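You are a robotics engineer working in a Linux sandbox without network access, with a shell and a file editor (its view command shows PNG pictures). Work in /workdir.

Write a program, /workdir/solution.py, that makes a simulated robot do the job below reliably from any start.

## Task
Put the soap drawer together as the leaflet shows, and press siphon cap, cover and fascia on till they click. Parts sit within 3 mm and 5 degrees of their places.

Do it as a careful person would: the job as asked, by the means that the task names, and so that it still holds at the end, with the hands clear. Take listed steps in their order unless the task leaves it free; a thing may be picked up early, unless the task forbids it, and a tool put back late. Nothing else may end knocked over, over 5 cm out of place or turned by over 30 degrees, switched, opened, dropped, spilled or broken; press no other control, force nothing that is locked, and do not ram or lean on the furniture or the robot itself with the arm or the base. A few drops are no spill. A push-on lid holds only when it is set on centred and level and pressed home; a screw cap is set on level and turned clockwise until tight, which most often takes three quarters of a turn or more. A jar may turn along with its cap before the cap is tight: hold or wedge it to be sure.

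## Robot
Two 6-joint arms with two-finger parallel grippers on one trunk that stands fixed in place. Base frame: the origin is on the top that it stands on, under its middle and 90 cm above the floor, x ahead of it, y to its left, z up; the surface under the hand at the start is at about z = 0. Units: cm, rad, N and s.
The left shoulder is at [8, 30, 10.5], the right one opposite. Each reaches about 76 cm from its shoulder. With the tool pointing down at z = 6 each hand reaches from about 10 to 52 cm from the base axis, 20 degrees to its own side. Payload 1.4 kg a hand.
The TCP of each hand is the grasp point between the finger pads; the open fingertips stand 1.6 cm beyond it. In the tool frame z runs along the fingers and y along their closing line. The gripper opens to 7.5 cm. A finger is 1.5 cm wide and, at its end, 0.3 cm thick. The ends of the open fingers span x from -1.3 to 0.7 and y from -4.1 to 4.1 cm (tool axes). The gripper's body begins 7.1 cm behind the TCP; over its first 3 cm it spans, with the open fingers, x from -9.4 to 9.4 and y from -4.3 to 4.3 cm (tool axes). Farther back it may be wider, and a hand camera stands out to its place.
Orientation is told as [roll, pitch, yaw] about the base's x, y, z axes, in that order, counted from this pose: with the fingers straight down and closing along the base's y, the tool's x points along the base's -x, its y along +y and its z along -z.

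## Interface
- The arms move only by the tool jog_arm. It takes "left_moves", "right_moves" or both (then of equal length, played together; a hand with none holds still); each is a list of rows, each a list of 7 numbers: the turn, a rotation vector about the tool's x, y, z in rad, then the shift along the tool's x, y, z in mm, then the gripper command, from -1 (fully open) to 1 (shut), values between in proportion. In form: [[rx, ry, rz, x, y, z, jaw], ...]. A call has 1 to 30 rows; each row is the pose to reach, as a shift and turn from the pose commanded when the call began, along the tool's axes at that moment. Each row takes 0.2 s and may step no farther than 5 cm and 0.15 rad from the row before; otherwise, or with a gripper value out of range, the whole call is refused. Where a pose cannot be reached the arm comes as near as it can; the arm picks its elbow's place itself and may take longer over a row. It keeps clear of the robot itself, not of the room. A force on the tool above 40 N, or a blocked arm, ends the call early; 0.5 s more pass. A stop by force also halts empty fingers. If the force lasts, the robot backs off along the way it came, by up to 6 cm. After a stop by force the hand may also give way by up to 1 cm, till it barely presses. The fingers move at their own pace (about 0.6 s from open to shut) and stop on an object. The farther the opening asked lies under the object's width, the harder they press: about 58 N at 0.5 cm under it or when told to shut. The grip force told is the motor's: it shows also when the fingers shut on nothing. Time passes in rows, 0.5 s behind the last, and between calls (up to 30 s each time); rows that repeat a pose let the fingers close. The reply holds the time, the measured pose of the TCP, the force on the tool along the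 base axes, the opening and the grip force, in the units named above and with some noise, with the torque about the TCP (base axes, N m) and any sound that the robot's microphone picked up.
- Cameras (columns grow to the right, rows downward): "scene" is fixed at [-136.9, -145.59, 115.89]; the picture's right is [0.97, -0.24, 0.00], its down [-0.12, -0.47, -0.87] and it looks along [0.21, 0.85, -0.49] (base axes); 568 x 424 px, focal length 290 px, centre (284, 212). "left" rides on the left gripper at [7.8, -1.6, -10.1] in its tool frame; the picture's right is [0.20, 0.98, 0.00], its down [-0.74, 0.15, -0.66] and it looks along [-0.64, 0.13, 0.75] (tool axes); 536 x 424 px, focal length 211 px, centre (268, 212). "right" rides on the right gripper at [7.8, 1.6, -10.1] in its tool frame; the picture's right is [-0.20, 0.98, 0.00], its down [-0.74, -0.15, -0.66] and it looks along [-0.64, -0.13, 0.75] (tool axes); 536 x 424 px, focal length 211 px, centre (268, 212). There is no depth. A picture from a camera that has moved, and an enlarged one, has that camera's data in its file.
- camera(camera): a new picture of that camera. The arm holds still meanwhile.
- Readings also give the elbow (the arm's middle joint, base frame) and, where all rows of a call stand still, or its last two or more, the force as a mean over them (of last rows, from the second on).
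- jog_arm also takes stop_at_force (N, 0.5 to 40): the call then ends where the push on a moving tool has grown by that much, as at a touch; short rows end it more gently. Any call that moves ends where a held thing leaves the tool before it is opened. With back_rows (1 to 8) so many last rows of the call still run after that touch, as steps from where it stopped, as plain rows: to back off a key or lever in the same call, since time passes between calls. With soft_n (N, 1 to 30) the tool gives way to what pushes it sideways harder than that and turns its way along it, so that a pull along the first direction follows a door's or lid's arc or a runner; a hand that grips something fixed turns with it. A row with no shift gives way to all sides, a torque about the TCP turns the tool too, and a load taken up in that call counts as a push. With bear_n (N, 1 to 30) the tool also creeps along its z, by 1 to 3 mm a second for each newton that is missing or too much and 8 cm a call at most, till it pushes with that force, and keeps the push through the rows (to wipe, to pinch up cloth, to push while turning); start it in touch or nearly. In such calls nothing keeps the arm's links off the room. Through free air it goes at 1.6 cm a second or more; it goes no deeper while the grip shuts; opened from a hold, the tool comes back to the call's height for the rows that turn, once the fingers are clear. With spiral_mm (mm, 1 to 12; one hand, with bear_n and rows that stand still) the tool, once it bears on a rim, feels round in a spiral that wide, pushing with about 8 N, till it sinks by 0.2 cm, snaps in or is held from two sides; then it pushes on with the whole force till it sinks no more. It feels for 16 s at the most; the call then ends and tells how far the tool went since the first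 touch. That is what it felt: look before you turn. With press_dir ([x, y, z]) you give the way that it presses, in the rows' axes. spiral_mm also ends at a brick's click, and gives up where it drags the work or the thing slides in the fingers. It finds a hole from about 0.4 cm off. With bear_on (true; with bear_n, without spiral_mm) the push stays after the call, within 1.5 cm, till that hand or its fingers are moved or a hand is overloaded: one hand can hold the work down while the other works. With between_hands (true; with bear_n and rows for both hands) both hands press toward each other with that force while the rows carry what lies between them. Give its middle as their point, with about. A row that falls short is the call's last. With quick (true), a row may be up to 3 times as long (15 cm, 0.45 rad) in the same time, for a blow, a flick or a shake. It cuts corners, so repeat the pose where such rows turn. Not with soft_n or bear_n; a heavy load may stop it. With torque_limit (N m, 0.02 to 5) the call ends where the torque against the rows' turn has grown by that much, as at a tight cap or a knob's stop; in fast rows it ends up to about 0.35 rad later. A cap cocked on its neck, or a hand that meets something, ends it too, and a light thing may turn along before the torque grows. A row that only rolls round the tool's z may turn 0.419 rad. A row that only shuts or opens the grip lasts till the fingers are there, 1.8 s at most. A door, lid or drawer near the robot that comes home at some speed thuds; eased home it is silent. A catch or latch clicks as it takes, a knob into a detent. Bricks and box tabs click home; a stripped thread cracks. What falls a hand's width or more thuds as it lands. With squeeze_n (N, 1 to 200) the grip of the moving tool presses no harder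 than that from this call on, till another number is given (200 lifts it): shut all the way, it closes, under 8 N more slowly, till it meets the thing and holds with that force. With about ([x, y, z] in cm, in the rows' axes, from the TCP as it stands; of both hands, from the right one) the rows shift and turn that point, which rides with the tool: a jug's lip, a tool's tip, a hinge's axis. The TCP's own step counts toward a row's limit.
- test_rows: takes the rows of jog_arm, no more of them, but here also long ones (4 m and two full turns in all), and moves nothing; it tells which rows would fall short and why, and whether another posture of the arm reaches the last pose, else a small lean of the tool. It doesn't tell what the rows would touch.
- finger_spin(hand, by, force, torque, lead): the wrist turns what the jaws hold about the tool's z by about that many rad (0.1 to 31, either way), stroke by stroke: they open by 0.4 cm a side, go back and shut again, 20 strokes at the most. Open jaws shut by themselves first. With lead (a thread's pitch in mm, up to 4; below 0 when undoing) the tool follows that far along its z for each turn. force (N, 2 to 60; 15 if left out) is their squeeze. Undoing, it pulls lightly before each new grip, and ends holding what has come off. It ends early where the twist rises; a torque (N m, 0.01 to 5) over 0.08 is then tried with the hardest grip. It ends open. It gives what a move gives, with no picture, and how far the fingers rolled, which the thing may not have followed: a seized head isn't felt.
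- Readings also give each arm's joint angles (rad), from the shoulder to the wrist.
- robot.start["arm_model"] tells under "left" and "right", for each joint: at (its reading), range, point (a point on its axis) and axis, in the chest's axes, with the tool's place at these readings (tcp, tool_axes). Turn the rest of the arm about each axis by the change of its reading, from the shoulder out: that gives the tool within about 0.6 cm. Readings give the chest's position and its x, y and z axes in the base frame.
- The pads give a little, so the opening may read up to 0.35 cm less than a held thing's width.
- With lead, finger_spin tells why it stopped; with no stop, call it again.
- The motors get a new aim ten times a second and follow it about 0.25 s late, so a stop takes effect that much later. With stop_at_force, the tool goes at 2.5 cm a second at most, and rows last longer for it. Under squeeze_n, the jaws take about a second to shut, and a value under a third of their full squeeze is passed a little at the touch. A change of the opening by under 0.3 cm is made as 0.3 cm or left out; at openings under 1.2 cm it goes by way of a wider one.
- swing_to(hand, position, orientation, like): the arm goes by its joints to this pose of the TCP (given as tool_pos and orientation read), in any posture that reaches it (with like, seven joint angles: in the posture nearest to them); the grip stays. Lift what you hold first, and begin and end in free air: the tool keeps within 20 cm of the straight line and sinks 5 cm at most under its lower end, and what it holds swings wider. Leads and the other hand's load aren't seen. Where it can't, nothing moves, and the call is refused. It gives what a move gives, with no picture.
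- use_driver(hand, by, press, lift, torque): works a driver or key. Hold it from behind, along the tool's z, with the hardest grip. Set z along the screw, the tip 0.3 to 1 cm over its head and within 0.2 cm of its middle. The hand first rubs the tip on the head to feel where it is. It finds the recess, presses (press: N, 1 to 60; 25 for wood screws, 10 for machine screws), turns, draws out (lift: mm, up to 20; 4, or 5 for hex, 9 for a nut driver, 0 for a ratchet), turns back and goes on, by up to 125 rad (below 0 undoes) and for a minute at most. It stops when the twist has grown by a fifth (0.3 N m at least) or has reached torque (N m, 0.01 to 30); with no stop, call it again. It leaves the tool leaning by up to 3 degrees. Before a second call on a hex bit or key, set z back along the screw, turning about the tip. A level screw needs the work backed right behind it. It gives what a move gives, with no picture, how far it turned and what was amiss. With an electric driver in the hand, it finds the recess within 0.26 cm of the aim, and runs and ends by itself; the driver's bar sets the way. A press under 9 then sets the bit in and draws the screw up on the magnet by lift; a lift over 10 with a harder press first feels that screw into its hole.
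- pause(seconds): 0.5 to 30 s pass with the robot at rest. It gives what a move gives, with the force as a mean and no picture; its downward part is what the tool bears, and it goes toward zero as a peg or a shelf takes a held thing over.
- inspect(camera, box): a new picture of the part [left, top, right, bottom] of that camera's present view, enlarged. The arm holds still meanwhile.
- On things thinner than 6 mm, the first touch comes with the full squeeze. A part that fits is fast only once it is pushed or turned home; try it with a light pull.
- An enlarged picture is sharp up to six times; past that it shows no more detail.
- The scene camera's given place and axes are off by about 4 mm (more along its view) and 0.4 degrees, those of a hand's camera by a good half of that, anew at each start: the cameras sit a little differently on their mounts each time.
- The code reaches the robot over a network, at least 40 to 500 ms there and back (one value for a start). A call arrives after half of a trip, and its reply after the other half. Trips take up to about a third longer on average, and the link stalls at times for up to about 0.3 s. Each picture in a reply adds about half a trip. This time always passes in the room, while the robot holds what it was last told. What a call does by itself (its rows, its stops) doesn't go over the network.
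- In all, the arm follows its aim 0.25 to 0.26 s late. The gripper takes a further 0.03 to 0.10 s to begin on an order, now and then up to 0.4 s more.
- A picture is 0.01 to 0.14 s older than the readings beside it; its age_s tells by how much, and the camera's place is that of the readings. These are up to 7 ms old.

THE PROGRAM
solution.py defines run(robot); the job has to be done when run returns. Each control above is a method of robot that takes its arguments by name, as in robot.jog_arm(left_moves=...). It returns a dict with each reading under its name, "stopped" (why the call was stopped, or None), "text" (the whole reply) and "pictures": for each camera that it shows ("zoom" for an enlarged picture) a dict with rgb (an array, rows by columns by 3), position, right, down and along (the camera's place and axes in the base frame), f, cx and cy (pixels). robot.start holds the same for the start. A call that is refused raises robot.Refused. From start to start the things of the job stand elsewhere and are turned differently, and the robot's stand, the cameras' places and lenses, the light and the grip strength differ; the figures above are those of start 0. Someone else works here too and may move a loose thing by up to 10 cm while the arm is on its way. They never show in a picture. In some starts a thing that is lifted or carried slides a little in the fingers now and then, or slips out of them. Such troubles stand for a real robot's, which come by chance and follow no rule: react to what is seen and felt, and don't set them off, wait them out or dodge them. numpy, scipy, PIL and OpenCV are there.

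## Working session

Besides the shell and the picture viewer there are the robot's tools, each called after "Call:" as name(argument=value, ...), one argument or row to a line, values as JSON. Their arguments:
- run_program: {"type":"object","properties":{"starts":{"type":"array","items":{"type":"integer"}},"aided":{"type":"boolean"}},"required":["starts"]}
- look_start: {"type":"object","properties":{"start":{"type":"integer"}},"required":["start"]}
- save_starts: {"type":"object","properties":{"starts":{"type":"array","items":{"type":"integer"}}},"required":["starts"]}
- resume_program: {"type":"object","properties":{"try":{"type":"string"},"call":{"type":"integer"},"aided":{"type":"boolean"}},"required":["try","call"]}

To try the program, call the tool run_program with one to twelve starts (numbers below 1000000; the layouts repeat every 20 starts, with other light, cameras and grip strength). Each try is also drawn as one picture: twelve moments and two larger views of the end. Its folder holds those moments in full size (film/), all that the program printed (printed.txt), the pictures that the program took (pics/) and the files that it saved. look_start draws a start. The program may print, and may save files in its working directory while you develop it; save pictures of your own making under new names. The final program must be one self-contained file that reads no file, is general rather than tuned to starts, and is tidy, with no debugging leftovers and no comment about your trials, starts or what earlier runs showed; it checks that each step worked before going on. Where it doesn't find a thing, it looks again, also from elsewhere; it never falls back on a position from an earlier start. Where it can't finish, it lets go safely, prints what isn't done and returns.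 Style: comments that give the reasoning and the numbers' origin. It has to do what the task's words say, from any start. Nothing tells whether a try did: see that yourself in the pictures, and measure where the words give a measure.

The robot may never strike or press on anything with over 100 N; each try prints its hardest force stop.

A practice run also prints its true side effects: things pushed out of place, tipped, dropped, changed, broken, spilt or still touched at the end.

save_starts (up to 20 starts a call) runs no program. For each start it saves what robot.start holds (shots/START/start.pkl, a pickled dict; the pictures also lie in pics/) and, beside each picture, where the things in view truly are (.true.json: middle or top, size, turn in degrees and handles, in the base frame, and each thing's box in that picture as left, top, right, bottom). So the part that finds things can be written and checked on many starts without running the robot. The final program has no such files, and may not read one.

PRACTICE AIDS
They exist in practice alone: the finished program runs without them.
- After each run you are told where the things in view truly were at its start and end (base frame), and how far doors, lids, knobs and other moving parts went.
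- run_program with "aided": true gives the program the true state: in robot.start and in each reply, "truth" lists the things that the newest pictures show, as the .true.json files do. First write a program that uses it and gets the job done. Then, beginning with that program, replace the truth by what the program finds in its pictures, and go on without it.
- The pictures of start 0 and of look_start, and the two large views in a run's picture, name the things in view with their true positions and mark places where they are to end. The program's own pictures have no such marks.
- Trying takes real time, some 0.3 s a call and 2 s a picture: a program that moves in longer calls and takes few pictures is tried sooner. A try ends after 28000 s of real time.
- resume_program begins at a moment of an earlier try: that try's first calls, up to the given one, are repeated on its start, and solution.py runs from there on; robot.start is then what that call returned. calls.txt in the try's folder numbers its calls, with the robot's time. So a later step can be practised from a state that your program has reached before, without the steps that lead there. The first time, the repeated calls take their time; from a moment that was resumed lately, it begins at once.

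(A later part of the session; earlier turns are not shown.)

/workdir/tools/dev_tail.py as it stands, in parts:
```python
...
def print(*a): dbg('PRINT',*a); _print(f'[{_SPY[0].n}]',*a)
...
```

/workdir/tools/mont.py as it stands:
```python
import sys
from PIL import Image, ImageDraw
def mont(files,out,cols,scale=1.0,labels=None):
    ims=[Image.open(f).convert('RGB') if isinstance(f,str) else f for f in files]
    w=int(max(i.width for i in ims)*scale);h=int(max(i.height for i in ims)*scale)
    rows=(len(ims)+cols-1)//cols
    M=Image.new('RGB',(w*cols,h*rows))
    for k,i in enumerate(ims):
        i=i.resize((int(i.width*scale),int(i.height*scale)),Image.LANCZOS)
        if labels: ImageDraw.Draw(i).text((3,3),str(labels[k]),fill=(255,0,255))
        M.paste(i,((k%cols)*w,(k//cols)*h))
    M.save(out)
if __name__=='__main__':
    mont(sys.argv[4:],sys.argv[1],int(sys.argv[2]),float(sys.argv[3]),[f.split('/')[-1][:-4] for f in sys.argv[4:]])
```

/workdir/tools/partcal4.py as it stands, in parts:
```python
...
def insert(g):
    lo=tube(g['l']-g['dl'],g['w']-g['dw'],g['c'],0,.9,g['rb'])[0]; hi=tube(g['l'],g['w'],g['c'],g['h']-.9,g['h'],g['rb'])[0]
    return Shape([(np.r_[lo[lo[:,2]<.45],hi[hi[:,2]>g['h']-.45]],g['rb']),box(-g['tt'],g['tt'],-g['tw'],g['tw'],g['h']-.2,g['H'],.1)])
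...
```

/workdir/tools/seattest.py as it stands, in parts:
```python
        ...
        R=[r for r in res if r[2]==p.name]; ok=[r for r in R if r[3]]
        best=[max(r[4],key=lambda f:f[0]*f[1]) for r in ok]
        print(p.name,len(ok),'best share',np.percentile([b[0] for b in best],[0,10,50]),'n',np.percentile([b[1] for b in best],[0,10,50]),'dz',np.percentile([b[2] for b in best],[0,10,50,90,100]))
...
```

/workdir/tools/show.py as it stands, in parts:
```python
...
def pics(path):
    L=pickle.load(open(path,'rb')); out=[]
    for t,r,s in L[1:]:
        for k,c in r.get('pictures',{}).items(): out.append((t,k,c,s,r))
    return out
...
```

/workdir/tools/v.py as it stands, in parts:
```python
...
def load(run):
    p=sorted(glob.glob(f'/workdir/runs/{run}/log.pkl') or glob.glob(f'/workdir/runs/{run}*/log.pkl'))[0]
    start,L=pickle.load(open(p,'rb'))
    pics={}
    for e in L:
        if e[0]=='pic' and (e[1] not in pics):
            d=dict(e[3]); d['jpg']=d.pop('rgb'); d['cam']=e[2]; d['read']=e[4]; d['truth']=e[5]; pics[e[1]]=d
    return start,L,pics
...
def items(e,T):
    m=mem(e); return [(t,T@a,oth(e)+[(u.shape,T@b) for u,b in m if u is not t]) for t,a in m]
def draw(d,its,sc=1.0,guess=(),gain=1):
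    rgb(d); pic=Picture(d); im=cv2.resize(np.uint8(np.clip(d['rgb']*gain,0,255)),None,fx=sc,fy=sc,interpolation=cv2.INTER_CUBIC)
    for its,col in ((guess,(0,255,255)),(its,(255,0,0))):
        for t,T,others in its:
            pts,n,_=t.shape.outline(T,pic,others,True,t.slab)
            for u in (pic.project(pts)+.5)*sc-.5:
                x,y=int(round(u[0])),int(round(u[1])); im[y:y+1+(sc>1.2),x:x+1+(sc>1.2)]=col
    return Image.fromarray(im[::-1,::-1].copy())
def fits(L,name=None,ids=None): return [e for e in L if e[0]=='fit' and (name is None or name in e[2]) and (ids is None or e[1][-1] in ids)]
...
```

```bash
cd /workdir && cat > tools/slidview.py <<'EOF'
import sys; sys.path.insert(0,'/workdir/tools')
from v import *
ims=[];names=[]
for a in sys.argv[1:]:
    run,i=a.split(':'); i=int(i); start,L,pics=load(run)
    es=[e for e in fits(L,None,[i]) if e[11] is not None]
    print(run,i,'steady',np.round(es[0][9][1:],2),'final',np.round(es[-1][9][1:],2))
    ims.append(draw(pics[i],items(es[-1],es[-1][9][0]),1.3,items(es[0],es[0][9][0]))); names.append(a)
mont(ims,'/workdir/view/a.png',2,1.0,names)
EOF
python3 tools/slidview.py 020_start44:254 020_start34:262 020_start46:285 020_start37:317; for r in 3 9 26; do grep -B3 "slipped" runs/017_start$r/dbg.txt | grep -v " fit " | sed -E 's/ +/ /g' | cut -c1-250; done
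```

```text
020_start44 254 steady [  0.72 164.  ] final [  0.98 195.  ]
020_start34 262 steady [  0.57 112.  ] final [  0.94 138.  ]
020_start46 285 steady [ 0.71 81.  ] final [  0.93 100.  ]
020_start37 317 steady [ 0.69 85.  ] final [  0.89 115.  ]
[108] GRIP softener cover 0.42 held vs plan [ 0.13 0.07 0.14 -0. 0. 0. ] [29.0, -21.5, 4.2] y0 t0
[109] ! jog_arm {} stopped in row 21 (right hand): the held thing left the tool; the commanded pose is now the measured one
[109] PRINT Mishap: the softener cover slipped out of the right hand.
[110] GRIP softener cover 0.38 held vs plan [ 0.14 0.03 -0.12 0. -0. 0. ] [28.5, -20.5, 3.9] y0 t0
[111] ! jog_arm {} stopped in row 20 (right hand): the held thing left the tool; the commanded pose is now the measured one
[111] PRINT Mishap: the softener cover slipped out of the right hand.
[120] GRIP softener cover 0.4 held vs plan [ 0.11 -0.07 -0.03 -0.01 0.01 -0. ] [24.8, -21.6, 4.2] y-2 t0
[121] ! jog_arm {} stopped in row 30 (right hand): the held thing left the tool; the commanded pose is now the measured one
[121] PRINT Mishap: the softener cover slipped out of the right hand.
```

View /workdir/view/a.png

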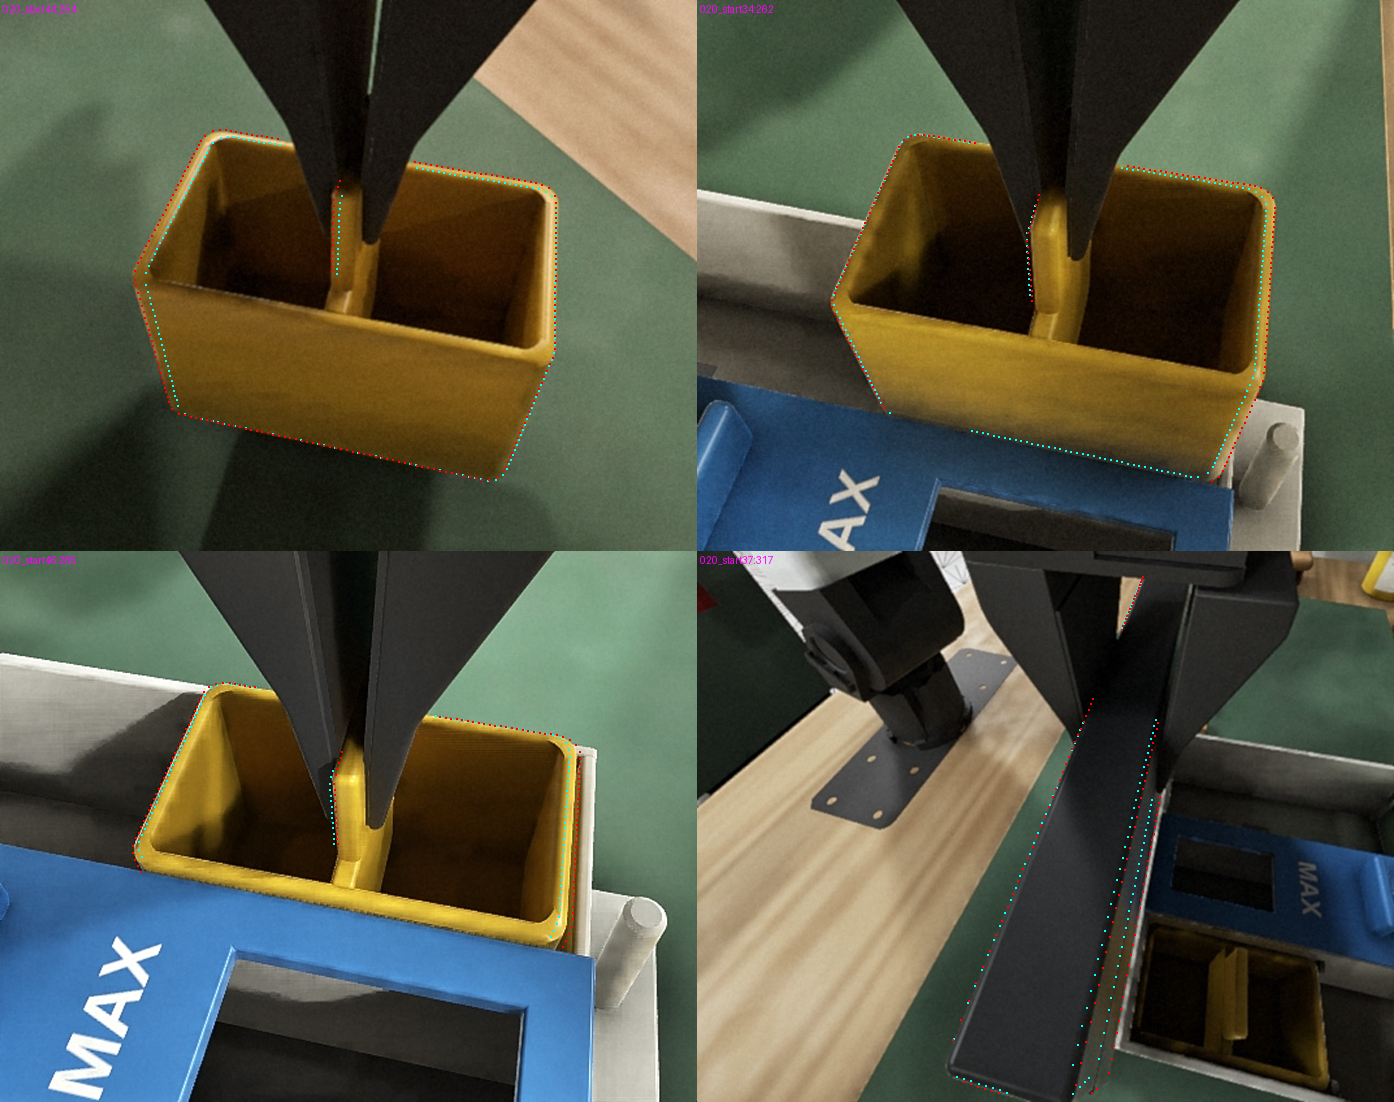

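```bash
cd /workdir && python3 - <<'EOF'
import pickle,numpy as np
for run,n in (('017_start3',109),('017_start9',111),('017_start26',121),('017_start7',289)):
    st,L=pickle.load(open(f'/workdir/runs/{run}/log.pkl','rb'))
    for e in L:
        if e[0]=='call' and e[1]==n:
            k=[x for x in e[3] if 'moves' in x][0]; s=k.split('_')[0]; r=e[4]
            print(run,n,len(e[3][k]),r[s+'_tool_pos'],r[s+'_contact_force'],r[s+'_opening'],r.get('heard'),r['stopped'][:50])
    T={}
    for e in L:
        if e[0]=='pic' and e[5]:
            for t in e[5]:
                if any(w in t['name'] for w in ('cover','insert','fascia')):
                    key=(t['name'],e[1]>n)
                    if e[1]<=n or key not in T: T[key]=(e[1],t['centre'],round(t['yaw']),t['tilt'])
    print('   ',{k[0][-6:]+('+' if k[1] else '-'):v for k,v in T.items()})
EOF
grep -h "PLAN softener" runs/017_start{3,9,26}/dbg.txt | sed -E 's/ +/ /g' | cut -c1-200
```

```text
017_start3 109 25 [30.33, -2.7, 7.52] [-2.2, -3.7, 0.3] 0.0 None stopped in row 21 (right hand): the held thing lef
    {'insert-': (108, [30.8, -14.1, 4.2], -90, 0), ' cover-': (108, [29.0, -21.5, 4.2], -90, 0), 'fascia-': (108, [30.6, 48.4, 4.6], -90, 0), 'insert+': (112, [30.8, -14.1, 4.2], -90, 0), ' cover+': (112, [27.3, -4.4, 2.2], -91, 0), 'fascia+': (112, [30.6, 48.4, 4.6], -90, 0)}
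017_start9 111 23 [31.31, -4.67, 7.77] [1.3, -0.4, 1.0] 0.0 None stopped in row 20 (right hand): the held thing lef
    {'insert-': (110, [35.3, -13.9, 4.2], -89, 0), ' cover-': (110, [28.5, -20.5, 3.9], -90, 0), 'fascia-': (110, [34.2, 48.5, 4.6], -89, 0), 'insert+': (114, [35.3, -13.9, 4.2], -89, 0), ' cover+': (114, [27.7, -4.7, 2.2], -90, 0), 'fascia+': (114, [34.2, 48.5, 4.6], -89, 0)}
017_start26 121 30 [30.72, -2.13, 8.06] [0.8, -0.2, 0.6] 0.0 None stopped in row 30 (right hand): the held thing lef
    {'insert-': (120, [34.5, -14.5, 4.2], -91, 0), ' cover-': (120, [24.8, -21.6, 4.2], -92, 0), 'fascia-': (120, [36.0, 48.0, 4.6], -91, 0), 'insert+': (124, [34.5, -14.5, 4.2], -91, 0), ' cover+': (124, [28.5, -3.3, 2.2], -91, 0), 'fascia+': (124, [36.0, 48.0, 4.6], -91, 0)}
017_start7 289 30 [34.72, 44.33, 10.79] [0.3, 1.1, -0.3] 0.0 None stopped in row 5 (left hand): the held thing left 
    {'insert-': (288, [29.4, 10.9, 5.5], -90, 0), ' cover-': (288, [31.5, 15.3, 8.0], -90, 0), 'fascia-': (288, [36.3, 47.4, 4.6], -90, 1), 'insert+': (291, [29.4, 10.9, 5.5], -90, 0), ' cover+': (291, [31.5, 15.3, 8.0], -90, 0), 'fascia+': (291, [36.0, 47.1, 4.6], -89, 0)}
[95] PLAN softener cover right [ 3.4 -0.05 2.8 2.22 -2.22 -0. ] [26. 0. 0.9 0. 0. 0. ] from [ 28.29 -21.47 0.9 0. 0. 0.03]
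[90] PLAN softener cover right [ 3.4 -0.05 2.8 2.22 -2.22 -0. ] [28. 0. 0.9 0. 0. 0. ] from [ 34.11 -21.18 0.9 0. 0. 0.02]
[98] PLAN softener cover right [ 3.4 -0.05 2.8 2.22 -2.22 -0. ] [28. -2. 0.9 0. 0. 0. ] from [ 29.15 -20.32 0.9 0. 0. -0. ]
[100] PLAN softener cover right [ 3.4 -0.05 2.8 2.22 -2.22 -0. ] [28. 0. 0.9 0. 0. 0. ] from [ 31.36 -22.34 0.9 0. 0. -0.03]
[108] PLAN softener cover right [ 3.4 -0.05 2.8 2.22 -2.22 -0. ] [28. 0. 0.9 0. 0. 0. ] from [ 23.85 -22. 0.9 0. 0. -0.03]
[128] PLAN softener cover left [3.4 0.05 2.8 2.22 2.22 0. ] None from [28.64 -2.64 0.9 0. 0. -0. ]
```

```bash
cd /workdir && sed -i 's/best=\[max(r\[4\],key=lambda f:f\[0\]\*f\[1\]) for r in ok\]/best=[max(r[4],key=lambda f:f[0]) for r in ok]/' tools/seattest.py && timeout 500 python3 tools/seattest.py 017 | cut -c1-200
```

```text
siphon cap 43 best share [0.26  0.294 0.34 ] n [62. 66. 72.] dz [-0.1   0.02  0.1   0.3   0.3 ]
     017_start3 86 ([(0.27, 62, 0.1), (0.23, 61, 0.3), (0.0, 25, 1.5)], (0.91, 143), 4.7)
     018_start21 82 ([(0.27, 65, 0.1), (0.25, 61, 0.4), (0.04, 25, 1.6)], (0.78, 135), 4.7)
     019_start38 88 ([(0.27, 64, 0.1), (0.28, 66, 0.3), (0.01, 26, 1.3)], (0.75, 133), 4.7)
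     020_start38 91 ([(0.26, 63, 0.0), (0.24, 65, 0.3), (0.0, 35, 1.4)], (0.87, 141), 4.7)
     020_start44 98 ([(0.29, 64, 0.1), (0.29, 66, 0.3), (0.0, 30, 1.4)], (0.87, 143), 4.7)
softener cover 41 best share [0.82 0.86 0.89] n [353. 363. 374.] dz [0.1 0.1 0.1 0.1 0.2]
  ABSENT 017_start26 125 ([(0.0, 0, 0.0), (0.0, 8, 1.1), (0.0, 11, 1.6)], (0.06, 28), 2.2)
  ABSENT 017_start3 113 ([(0.0, 0, 0.0), (0.0, 6, 1.1), (0.0, 10, 1.7)], (0.34, 152), 2.2)
  ABSENT 017_start9 115 ([(0.0, 0, 0.0), (0.0, 10, 1.2), (0.0, 12, 1.7)], (0.07, 147), 2.2)
liquid gate 47 best share [0.45  0.552 0.78 ] n [ 92.  104.2 137. ] dz [-0.1  0.   0.1  0.3  0.8]
     020_start42 208 ([(0.44, 93, -0.0), (0.45, 100, 0.8), (0.08, 84, 1.4)], (0.82, 165), 5.6)
  ABSENT 019_start40 213 ([(0.6, 121, -0.0), (0.6, 124, 0.4), (0.38, 117, 1.4)], (0.81, 145), 5.6)
bleach insert 41 best share [0.61 0.73 0.82] n [75. 79. 99.] dz [-0.4 -0.2 -0.1  0.3  0.4]
  ABSENT 019_start40 263 ([(0.89, 116, -0.2), (0.95, 98, 0.0), (0.95, 99, 0.1)], (0.89, 114), 5.5)
drawer fascia 39 best share [0.71  0.796 0.9  ] n [126.  136.8 162. ] dz [-0.1  0.   0.1  0.3  0.4]
  ABSENT 017_start7 292 ([(0.0, 29, -0.0), (0.0, 25, 0.7), (0.0, 24, 1.4)], (0.01, 80), 4.6)
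  ABSENT 019_start40 313 ([(0.93, 221, 0.1), (0.93, 219, 0.1), (0.46, 141, 1.0)], (0.94, 230), 6.0)
```

```bash
cd /workdir && ls && wc -l src/*.py && cat src/g_job.py
```

```text
__pycache__
build.sh
pics
runs
shots
solution.py
src
start0
tools
view
   59 src/a_head.py
  124 src/b_shape.py
   57 src/c_parts.py
  199 src/d_vision.py
  201 src/e_hand.py
  209 src/f_job.py
  401 src/g_job.py
 1250 total
# ---------------------------------------------------------------------------------- the job

TIP = (0.14, 0, 1.6)  # the middle of the shut fingertips' end, in the tool's frame


def clearance(part):
    """Kept around a carried part: it may slide down by the depth of the grip, and the arm sags."""
    return max(part.depth + 0.3, 2.3)


def grasp_of(part, yaw, pitch):
    """The tool's pose in the part's frame, with the lowest corner of the fingertips at the grip's height."""
    tool = pointing((0, 0, 0), yaw, pitch)
    pad = apply(tool, (-0.05, 0, 1.1))
    lowest = apply(tool, [(-0.42, 0, 1.6), (0.7, 0, 1.6)])[:, 2].min()
    tool[:3, 3] = part.grip - (pad[0], pad[1], lowest)
    return tool


@functools.lru_cache
def grasps(part):
    """The ways to hold a part, the best first. The cap is held aslant, so that the fingers fit its cell."""
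    if part is CAP:
        return [grasp_of(part, 0.0, pitch) for pitch in (-0.2, -0.35, -0.5)]
    return [grasp_of(part, yaw, pitch) for pitch in (0.0, -0.15, 0.15, -0.3, 0.3, -0.45, 0.45) for yaw in (-np.pi / 2, np.pi / 2)]


def reaches(hand, at, grasp, lift, spare=0.07):
    """Whether the hand gets to a part at that pose, and lift cm over it, with its joints spare rad from their ends."""
    return all(hand.solve(raised(at, up) @ grasp)[1] > spare for up in (lift, 0))


class Job(Scene):
    def __init__(self, robot):
        super().__init__(robot)
        self.clicked = set()
        # For further tries: a picture can mislead by a millimetre or so, the same way each time.
        self.aims = itertools.cycle(((0, 0), (-0.15, 0), (0.15, 0), (0, 0), (0, 0.15), (0, -0.15)))

    # -- planning

    def takes(self, hand, part, at, grasp):
        """Whether the hand can take the part up or set it down there."""
        # A hand that leans far is kept to the middle of the board: tall things stand around it.
        if grasp[2, 2] > -0.97 and apart(at, self.where[TUB]) > 25:
            return False
        return (reaches(hand, at, grasp, 2.5)
                and self.room(apply(at @ grasp, fingers(round(part.width + 3.0, 1)).skin), part) > 0.3)

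    def fitting(self, part):
        """The (hand, grasp) pairs that can put the part in, the best first."""
        place = self.where[TUB] @ part.place
        for lift in (0.6, -2.0):  # failing all else, the part enters with the lean that the wrist has up there
            ways = [(hand, grasp) for grasp in grasps(part) for hand in self.hands if reaches(hand, place, grasp, part.entry + lift)]
            if ways:
                return ways
        raise Trouble(f"no hand gets to the {part.name}'s place")

    def stopover(self, part, start, first, last):
        """A bare spot where one of the first (hand, grasp) pairs can set the part down and one of the last take it."""
        place = self.where[TUB] @ part.place
        spots = sorted(self.spots(part), key=lambda spot: apart(spot[0], start) + apart(spot[0], place) - 2 * min(spot[1], 7))
        for taker in last:
            for at, _ in spots:
                if self.takes(taker[0], part, at, taker[1]):
                    for hand, grasp in first:
                        if self.takes(hand, part, at, grasp):
                            return hand, grasp, at
        return None

    def plan(self, part):
        """A hand, a grasp, and where to set the part down for a new grip (None: it can go straight in)."""
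        last = self.fitting(part)
        start = self.where[part]
        if part is CAP:  # it is round, so it counts as turned whichever way suits the hands
            starts = [pose(start[:3, 3], (0, 0, turn)) for turn in (0, -0.5, 0.5, -1, 1, -1.5, 1.5, -2, 2)]
            start = self.where[part] = next((at for at in starts if any(self.takes(h, part, at, g) for h, g in last)), starts[0])
        for hand, grasp in last:
            if self.takes(hand, part, start, grasp):
                return hand, grasp, None
        first = [(hand, grasp) for grasp in grasps(part) for hand in self.hands if self.takes(hand, part, start, grasp)]
        if first:
            for _ in itertools.chain([None], self.overviews()):
                found = self.stopover(part, start, first, last)
                if found:
                    return found
        self.lost |= {TUB, part}  # worth a fresh look
        raise Trouble(f"no grasp takes the {part.name} to its place")

    # -- handling

    def pick(self, hand, part, grasp):
        hand.grip(part.width + 3.0)
        planned = self.where[part]
        hover = planned @ grasp
        self.travel(hand, raised(hover, max(4.0, 11.0 - hover[2, 3])))
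        at = None
        for height in (2.6, 0.6, 0.0, None):
            if at is None or self.shown(hand, part) > 0.5:  # on the way down it may pass out of sight behind the tub
                at = self.see(hand, part)
            if at is None or apart(at, planned) > 2.5 or part is not CAP and abs(yaw_of(inv(planned) @ at)) > 0.15:
                raise Trouble(f"the {part.name} is not where it was")
            turn = (planned if part is CAP else self.where[part])[:3, :3]
            at = pose(apply(at, part.grip) - turn @ part.grip, turn)
            if height is not None:
                hand.move(raised(at, height) @ grasp, pace=1.0)
        hand.grip(0)
        if not max(part.width - 0.45, 0.15) < hand.read("opening") < part.width + 0.3:  # the pads give up to 0.35 cm
            hand.grip(part.width + 3.0)
            raise Trouble(f"the fingers missed the {part.name}")
        held = inv(hand.tool()) @ at
        # The pads centre and square the part.
        across = held[:3, :3] @ ((0, 1, 0) if part is CAP else (1, 0, 0))
        square = pose(turn=np.cross(across, (0, np.sign(across[1]), 0)))[:3, :3] @ held[:3, :3]
        hand.part, hand.held = part, pose(apply(held, part.grip) * (1, 0, 1) - square @ part.grip, square)
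        hand.taken = hand.held
        del self.where[part]
        self.lost.add(part)  # until it is seen again after the hand has let go of it
        hand.move(raised(hand.tool(), 2.4), pace=0.7)
        self.feel(hand)

    def feel(self, hand):
        """See where the part is in the hand now. Returns the enlarged picture that tells it."""
        part, guess = hand.part, inv(hand.mount) @ hand.taken
        picture = hand.look(apply(guess, part.shape.corners), 1.0)
        # One camera tells distance poorly, so the grip counts as unchanged unless the picture speaks against it.
        steady = [0.06] * 3 + [0.015, 0.015, 0.001 if part is CAP else 0.015]
        best = self.match(hand, part, [picture], guess, steady, 0.3, about=part.grip)
        if best[1] < 0.75:
            # It may have slid between the pads, sideways or down, by nearly the depth of the grip.
            along = np.array((1, 0, 0) if part is CAP else (0, 1, 0))
            loose = [0.3, 0.06, 0.3, 0.015, 0.03, 0.001] if part is CAP else [0.08, 0.4, 0.4, 0.03, 0.015, 0.015]
            starts = [guess @ pose(part.depth * (side * along - (0, 0, down)))
                      for side in (0, -0.25, 0.25, -0.5, 0.5) for down in (0, 0.22, 0.44, 0.66, 0.88)]
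            slid, share, _ = max((self.match(hand, part, [picture], seen, loose, 0.6, about=part.grip, strict=True)
                                  for seen in starts), key=merit)
            other = self.match(hand, part, [picture], slid, steady, 0.3, about=part.grip)
            if share > 0.55 and merit(other) > 1.4 * merit(best):
                best, hand.taken = other, hand.mount @ slid
        hand.held = hand.mount @ best[0]
        return picture

    def carry(self, hand, goal):
        """Take the held part to goal (its own pose): over everything on the way, but no higher, lest it fall."""
        here, grasp, clear = hand.tool() @ hand.held, inv(hand.held), clearance(hand.part)
        load = np.r_[fingers(round(hand.part.width, 1)).skin, apply(hand.held, hand.part.shape.skin)]
        turn = turn_of(goal @ inv(here))
        count = int(max(apart(goal, here) / 1.5, np.linalg.norm(turn) / 0.15, 2))
        way = [pose(here[:3, 3] + share * (goal - here)[:3, 3], pose(turn=share * turn)[:3, :3] @ here[:3, :3])
               for share in np.linspace(0, 1, count + 1)]
        heights = []
        for at in way:
            at[2, 3] = max(min(here[2, 3], goal[2, 3]), BOARD + 2.4)  # the parts' holders are 1.2 cm high
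            while at[2, 3] < 13 and self.room(apply(hand.forward(hand.leaned(at @ grasp) + hand.offsets), load)) < clear:
                at[2, 3] += 0.5
            heights.append(at[2, 3])
        for k, at in enumerate(way):
            at[2, 3] = max(heights[max(k - 2, 0):k + 3])
        if hand.move(*(at @ grasp for at in (*way, goal)), pace=1.6)["stopped"]:
            raise Trouble(f"the {hand.part.name} met something on its way")

    def let_go(self, hand, gap):
        """Open by gap cm, the first bit slowly so that a thin part can settle, and draw the fingers off."""
        part, hand.part = hand.part, None
        at = hand.tool() @ hand.held
        for opening in (0.4, gap):
            hand.grip(part.width + opening)
        hand.move(raised(hand.tool(), 4.0), pace=1.0)
        return at

    def set_down(self, hand, spot):
        part = hand.part
        self.carry(hand, raised(spot, 2.4))
        self.feel(hand)
        hand.move(raised(spot, 1.2) @ inv(hand.held), pace=0.5)
        hand.move(raised(spot, -2.5) @ inv(hand.held), pace=0.25, stop_at_force=5)
        self.note(part, self.let_go(hand, 2.0))

    # -- putting in

    def offset(self, hand, within=np.inf):
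        """The pose of the held part's place, and the part's pose in it, as seen in the same pictures."""
        tub = self.see(hand, TUB, pictures=[self.feel(hand), hand.look()])
        part = hand.tool() @ hand.held
        if tub is None or apart(tub @ hand.part.place, part) > within:
            raise Moved("the tub is not where it was")
        return tub @ hand.part.place, inv(tub @ hand.part.place) @ part

    def approach(self, hand):
        """Bring the held part over its place; returns the place's pose."""
        part, near = hand.part, False
        place = self.where[TUB] @ part.place
        for _ in range(5):
            if not reaches(hand, place, inv(hand.held), part.entry - 2.0, spare=0.02):
                raise Trouble(f"the {part.name} needs a new grip to reach its place")
            if near:
                return place
            self.carry(hand, raised(place, RIM + clearance(part) - part.place[2, 3]))
            place, off = self.offset(hand)
            near = np.linalg.norm(off[:2, 3]) < 2.5 and abs(yaw_of(off)) < 0.15
        raise Trouble(f"the {part.name} does not get to its place")

    def lower(self, hand, place, aim):
        """Guide the held part down into its place, aim cm beside it; returns how high it comes to rest."""
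        part = hand.part

        def steer(*heights, berth=0.0, square=False, **options):
            """Move to these heights in turn, then look. Returns the part's position in its place."""
            nonlocal place
            for height in heights:
                now, goal = hand.tool() @ hand.held, place @ pose((aim[0] - berth, aim[1], height))
                # Small turns only make the wrist stick and slip, so the part is squared only when it is askew.
                if square or np.linalg.norm(turn_of(inv(goal) @ now)) > 0.025:
                    now = hand.forward(hand.leaned(goal @ inv(hand.held)) + hand.offsets) @ hand.held
                hand.move(pose(goal[:3, 3], now[:3, :3]) @ inv(hand.held), pace=0.3, **options)
            place, off = self.offset(hand, 3)
            return off[:3, 3]

        # The fascia ends 0.13 cm before the tub's front wall, so it passes that wall's rim with a wider berth.
        berth = 0.35 if part is FASCIA else 0.0
        for height in (1.4, 0.9):
            steer(part.entry + height, berth=berth, square=True)
        if berth:
            steer(part.edge + 0.9, berth=berth)
        for _ in range(5):
            off = steer(part.edge + 0.4)
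            if off[2] > part.edge + 0.9:
                return off[2]
            if np.linalg.norm(off[:2] - aim) < 0.08:
                break
        # The joints stick and slip by a millimetre or two in a long move, so the edge is passed in short ones.
        height = steer(*(part.edge - depth for depth in (-0.1, 0.15, 0.4)))[2]
        for _ in range(10):
            before, height = height, steer(height - 1.8, stop_at_force=8)[2]
            if before - height < 0.25 and height > 0.45:  # the joints' friction alone can end such a move; a short plain one tells
                height = steer(height - 0.5)[2]
            if before - height < 0.25:
                break
        return height

    def regain(self, hand):
        """Lift the held part clear and look for the tub, which may have been moved to where the hand hides it."""
        hand.move(raised(hand.tool(), max(BOARD + RIM + 3 - (hand.tool() @ hand.held)[2, 3], 0)), pace=0.5)
        here, back = hand.tool() @ hand.held, -unit(hand.eye()[:3, 2] * (1, 1, 0))
        for turn in (0, 1.3, -1.3):
            self.carry(hand, pose(8 * apply(pose(turn=(0, 0, turn)), back)) @ here)
            if self.search(hand, TUB, LEVEL) is not None:
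                return
        raise Trouble("the tub is not to be seen")

    def enters(self, hand, aim):
        """Try once to put the held part in. If it rests on an edge, it is lifted clear again."""
        part, snaps = hand.part, hand.snaps
        height = self.lower(hand, self.approach(hand), aim)
        if height < max(0.55, part.edge - 1.5) or part.button and hand.snaps > snaps:
            return True
        hand.move(raised(hand.tool(), 2.0), pace=0.5)
        if self.offset(hand)[1][2, 3] < height + 0.6:  # the tub rises with it: it is in its guides, and binds in the grip
            hand.move(raised(hand.tool(), -2.0), pace=0.5)
            return True
        hand.move(raised(hand.tool(), max(part.entry - height, 0)), pace=0.5)
        return False

    def install(self, hand):
        """Put the held part in. After three tries it gets a new grip, as it may sit askew in this one."""
        part, snaps = hand.part, hand.snaps
        for attempt in range(3):
            try:
                if self.enters(hand, next(self.aims) if attempt else (0, 0)):
                    break
            except Moved:
                self.regain(hand)
        else:
            raise Trouble(f"the {part.name} does not go in")
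        self.let_go(hand, 0.6 if part is CAP else 1.5)
        if hand.snaps > snaps:
            self.clicked.add(part)
        if not self.seated(hand, part):
            raise Trouble(f"the {part.name} is not seen in its place")

    def seated(self, hand, part):
        """Whether the hand sees the part in its place; if so, it counts as part of the tub from now on."""
        self.where[part] = self.where[TUB] @ part.place  # there it would hide some of the tub
        tub = self.see(hand, TUB)
        del self.where[part]
        if tub is None:
            return False
        guess = inv(hand.eye()) @ tub @ part.place
        picture = hand.look(apply(guess, part.shape.corners), 1.0)
        spread = [0.15, 0.15, 0.3, 0.03, 0.03, 0.03]
        seen, share, _ = max((self.match(hand, part, [picture], guess @ pose((0, 0, up)), spread, 0.6, strict=True)
                              for up in (0, 0.7, 1.4)), key=merit)
        off = inv(guess) @ seen
        if share < 0.18 or np.linalg.norm(off[:2, 3]) > 0.6 or off[2, 3] > (2.0 if part.button else 0.6):
            return False
        self.home[part] = part.place @ pose((*off[:2, 3], 0), (0, 0, yaw_of(off)))
        self.lost.discard(part)
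        return True

    def press(self, part):
        """Press the part with the shut fingertips till it clicks. In the grip it would bind."""
        def over(tub, turn, height):
            return pose(apply(tub @ part.place, part.button) + (0, 0, height) - turn @ TIP, turn)

        tub = self.where[TUB]
        ways = [(hand, over(tub, (tub @ grasp)[:3, :3], 3.0)) for hand, grasp in self.fitting(part)]
        hand, target = min(ways, key=lambda way: np.linalg.norm(twist(inv(way[0].tool()) @ way[1]) * np.repeat([1, 8], 3)))
        hand.grip(0)
        self.travel(hand, target)
        for height in (2.0, 1.2):
            tub = self.see(hand, TUB)
            if tub is None or apart(over(tub, target[:3, :3], 0), target) > 2.5:
                raise Trouble("the tub is not where it was")
            hand.move(over(tub, hand.tool()[:3, :3], height), pace=0.6)
        snaps = hand.snaps
        # The arm gives about 1 cm for 7 N, so a press aims far down; a light touch first tells that the part is there.
        if hand.move(raised(hand.tool(), -2.6), pace=0.25, stop_at_force=4)["stopped"]:
            for force in (18, 26, 33):
                if hand.snaps == snaps:
                    hand.move(raised(hand.tool(), -7.0), pace=0.35, stop_at_force=force)
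        hand.move(raised(hand.tool(), 5.0), pace=1.0)
        if hand.snaps == snaps:
            del self.home[part]
            self.lost.add(part)
            raise Trouble(f"the {part.name} did not click")
        self.clicked.add(part)

    # -- the whole

    def done(self, part):
        return part in self.home and (part in self.clicked or not part.button)

    def step(self, part):
        """The next thing that the part needs, going by what is known now."""
        if TUB in self.lost:
            self.survey([TUB])
        elif part in self.lost:
            self.find(part)
        elif part in self.home:
            self.press(part)
        else:
            hand, grasp, spot = self.plan(part)
            self.pick(hand, part, grasp)
            if spot is None:
                self.install(hand)
            else:
                self.set_down(hand, spot)

    def find(self, part):
        """Look for a part that is lost: first where it belongs, then all around."""
        if part not in self.where:
            hand, grasp = self.fitting(part)[0]
            self.travel(hand, raised(self.where[TUB] @ part.place @ grasp, 4.0))
            if self.seated(hand, part):
                return
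        self.survey([part])
        if part in self.lost:
            raise Trouble(f"the {part.name} is nowhere to be seen")

    def free_hands(self):
        """Set down whatever a hand still holds, on the nearest bare spot."""
        for hand in self.hands:
            if hand.part:
                part, here, grasp = hand.part, hand.tool() @ hand.held, inv(hand.held)
                spots = sorted(self.spots(part), key=lambda spot: apart(spot[0], here) - 2 * min(spot[1], 7))
                spot = next((at for at, _ in spots if self.takes(hand, part, at, grasp)), None)
                if spot is None:
                    raise Trouble(f"there is no room to set the {part.name} down")
                self.set_down(hand, spot)

    def assemble(self, part):
        for _ in range(12):
            try:
                self.free_hands()
                self.step(part)
            except Trouble as trouble:
                print(f"Mishap: {trouble}.")
            if self.done(part):
                return
        raise Trouble(f"the {part.name} can't be fitted")


def run(robot):
    job = Job(robot)
    try:
        for hand in job.hands:  # straight back first: the hands start close beside other things
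            hand.move(pointing((min(hand.tool()[0, 3], 26), hand.tool()[1, 3], 15)))
        for hand in job.hands:
            job.calibrate(hand)
        job.survey(PARTS)
        for part in PARTS:
            job.assemble(part)
    except Trouble as trouble:
        print(f"Stopped: {trouble}.")
    for last in (job.free_hands, job.make_way):
        try:
            last()
        except Trouble as trouble:
            print(f"Mishap: {trouble}.")
    left = [part.name for part in PARTS if not job.done(part)]
    print("Not done: " + ", ".join(left) + "." if left else "The drawer is together; cap, cover and fascia have clicked.")
```

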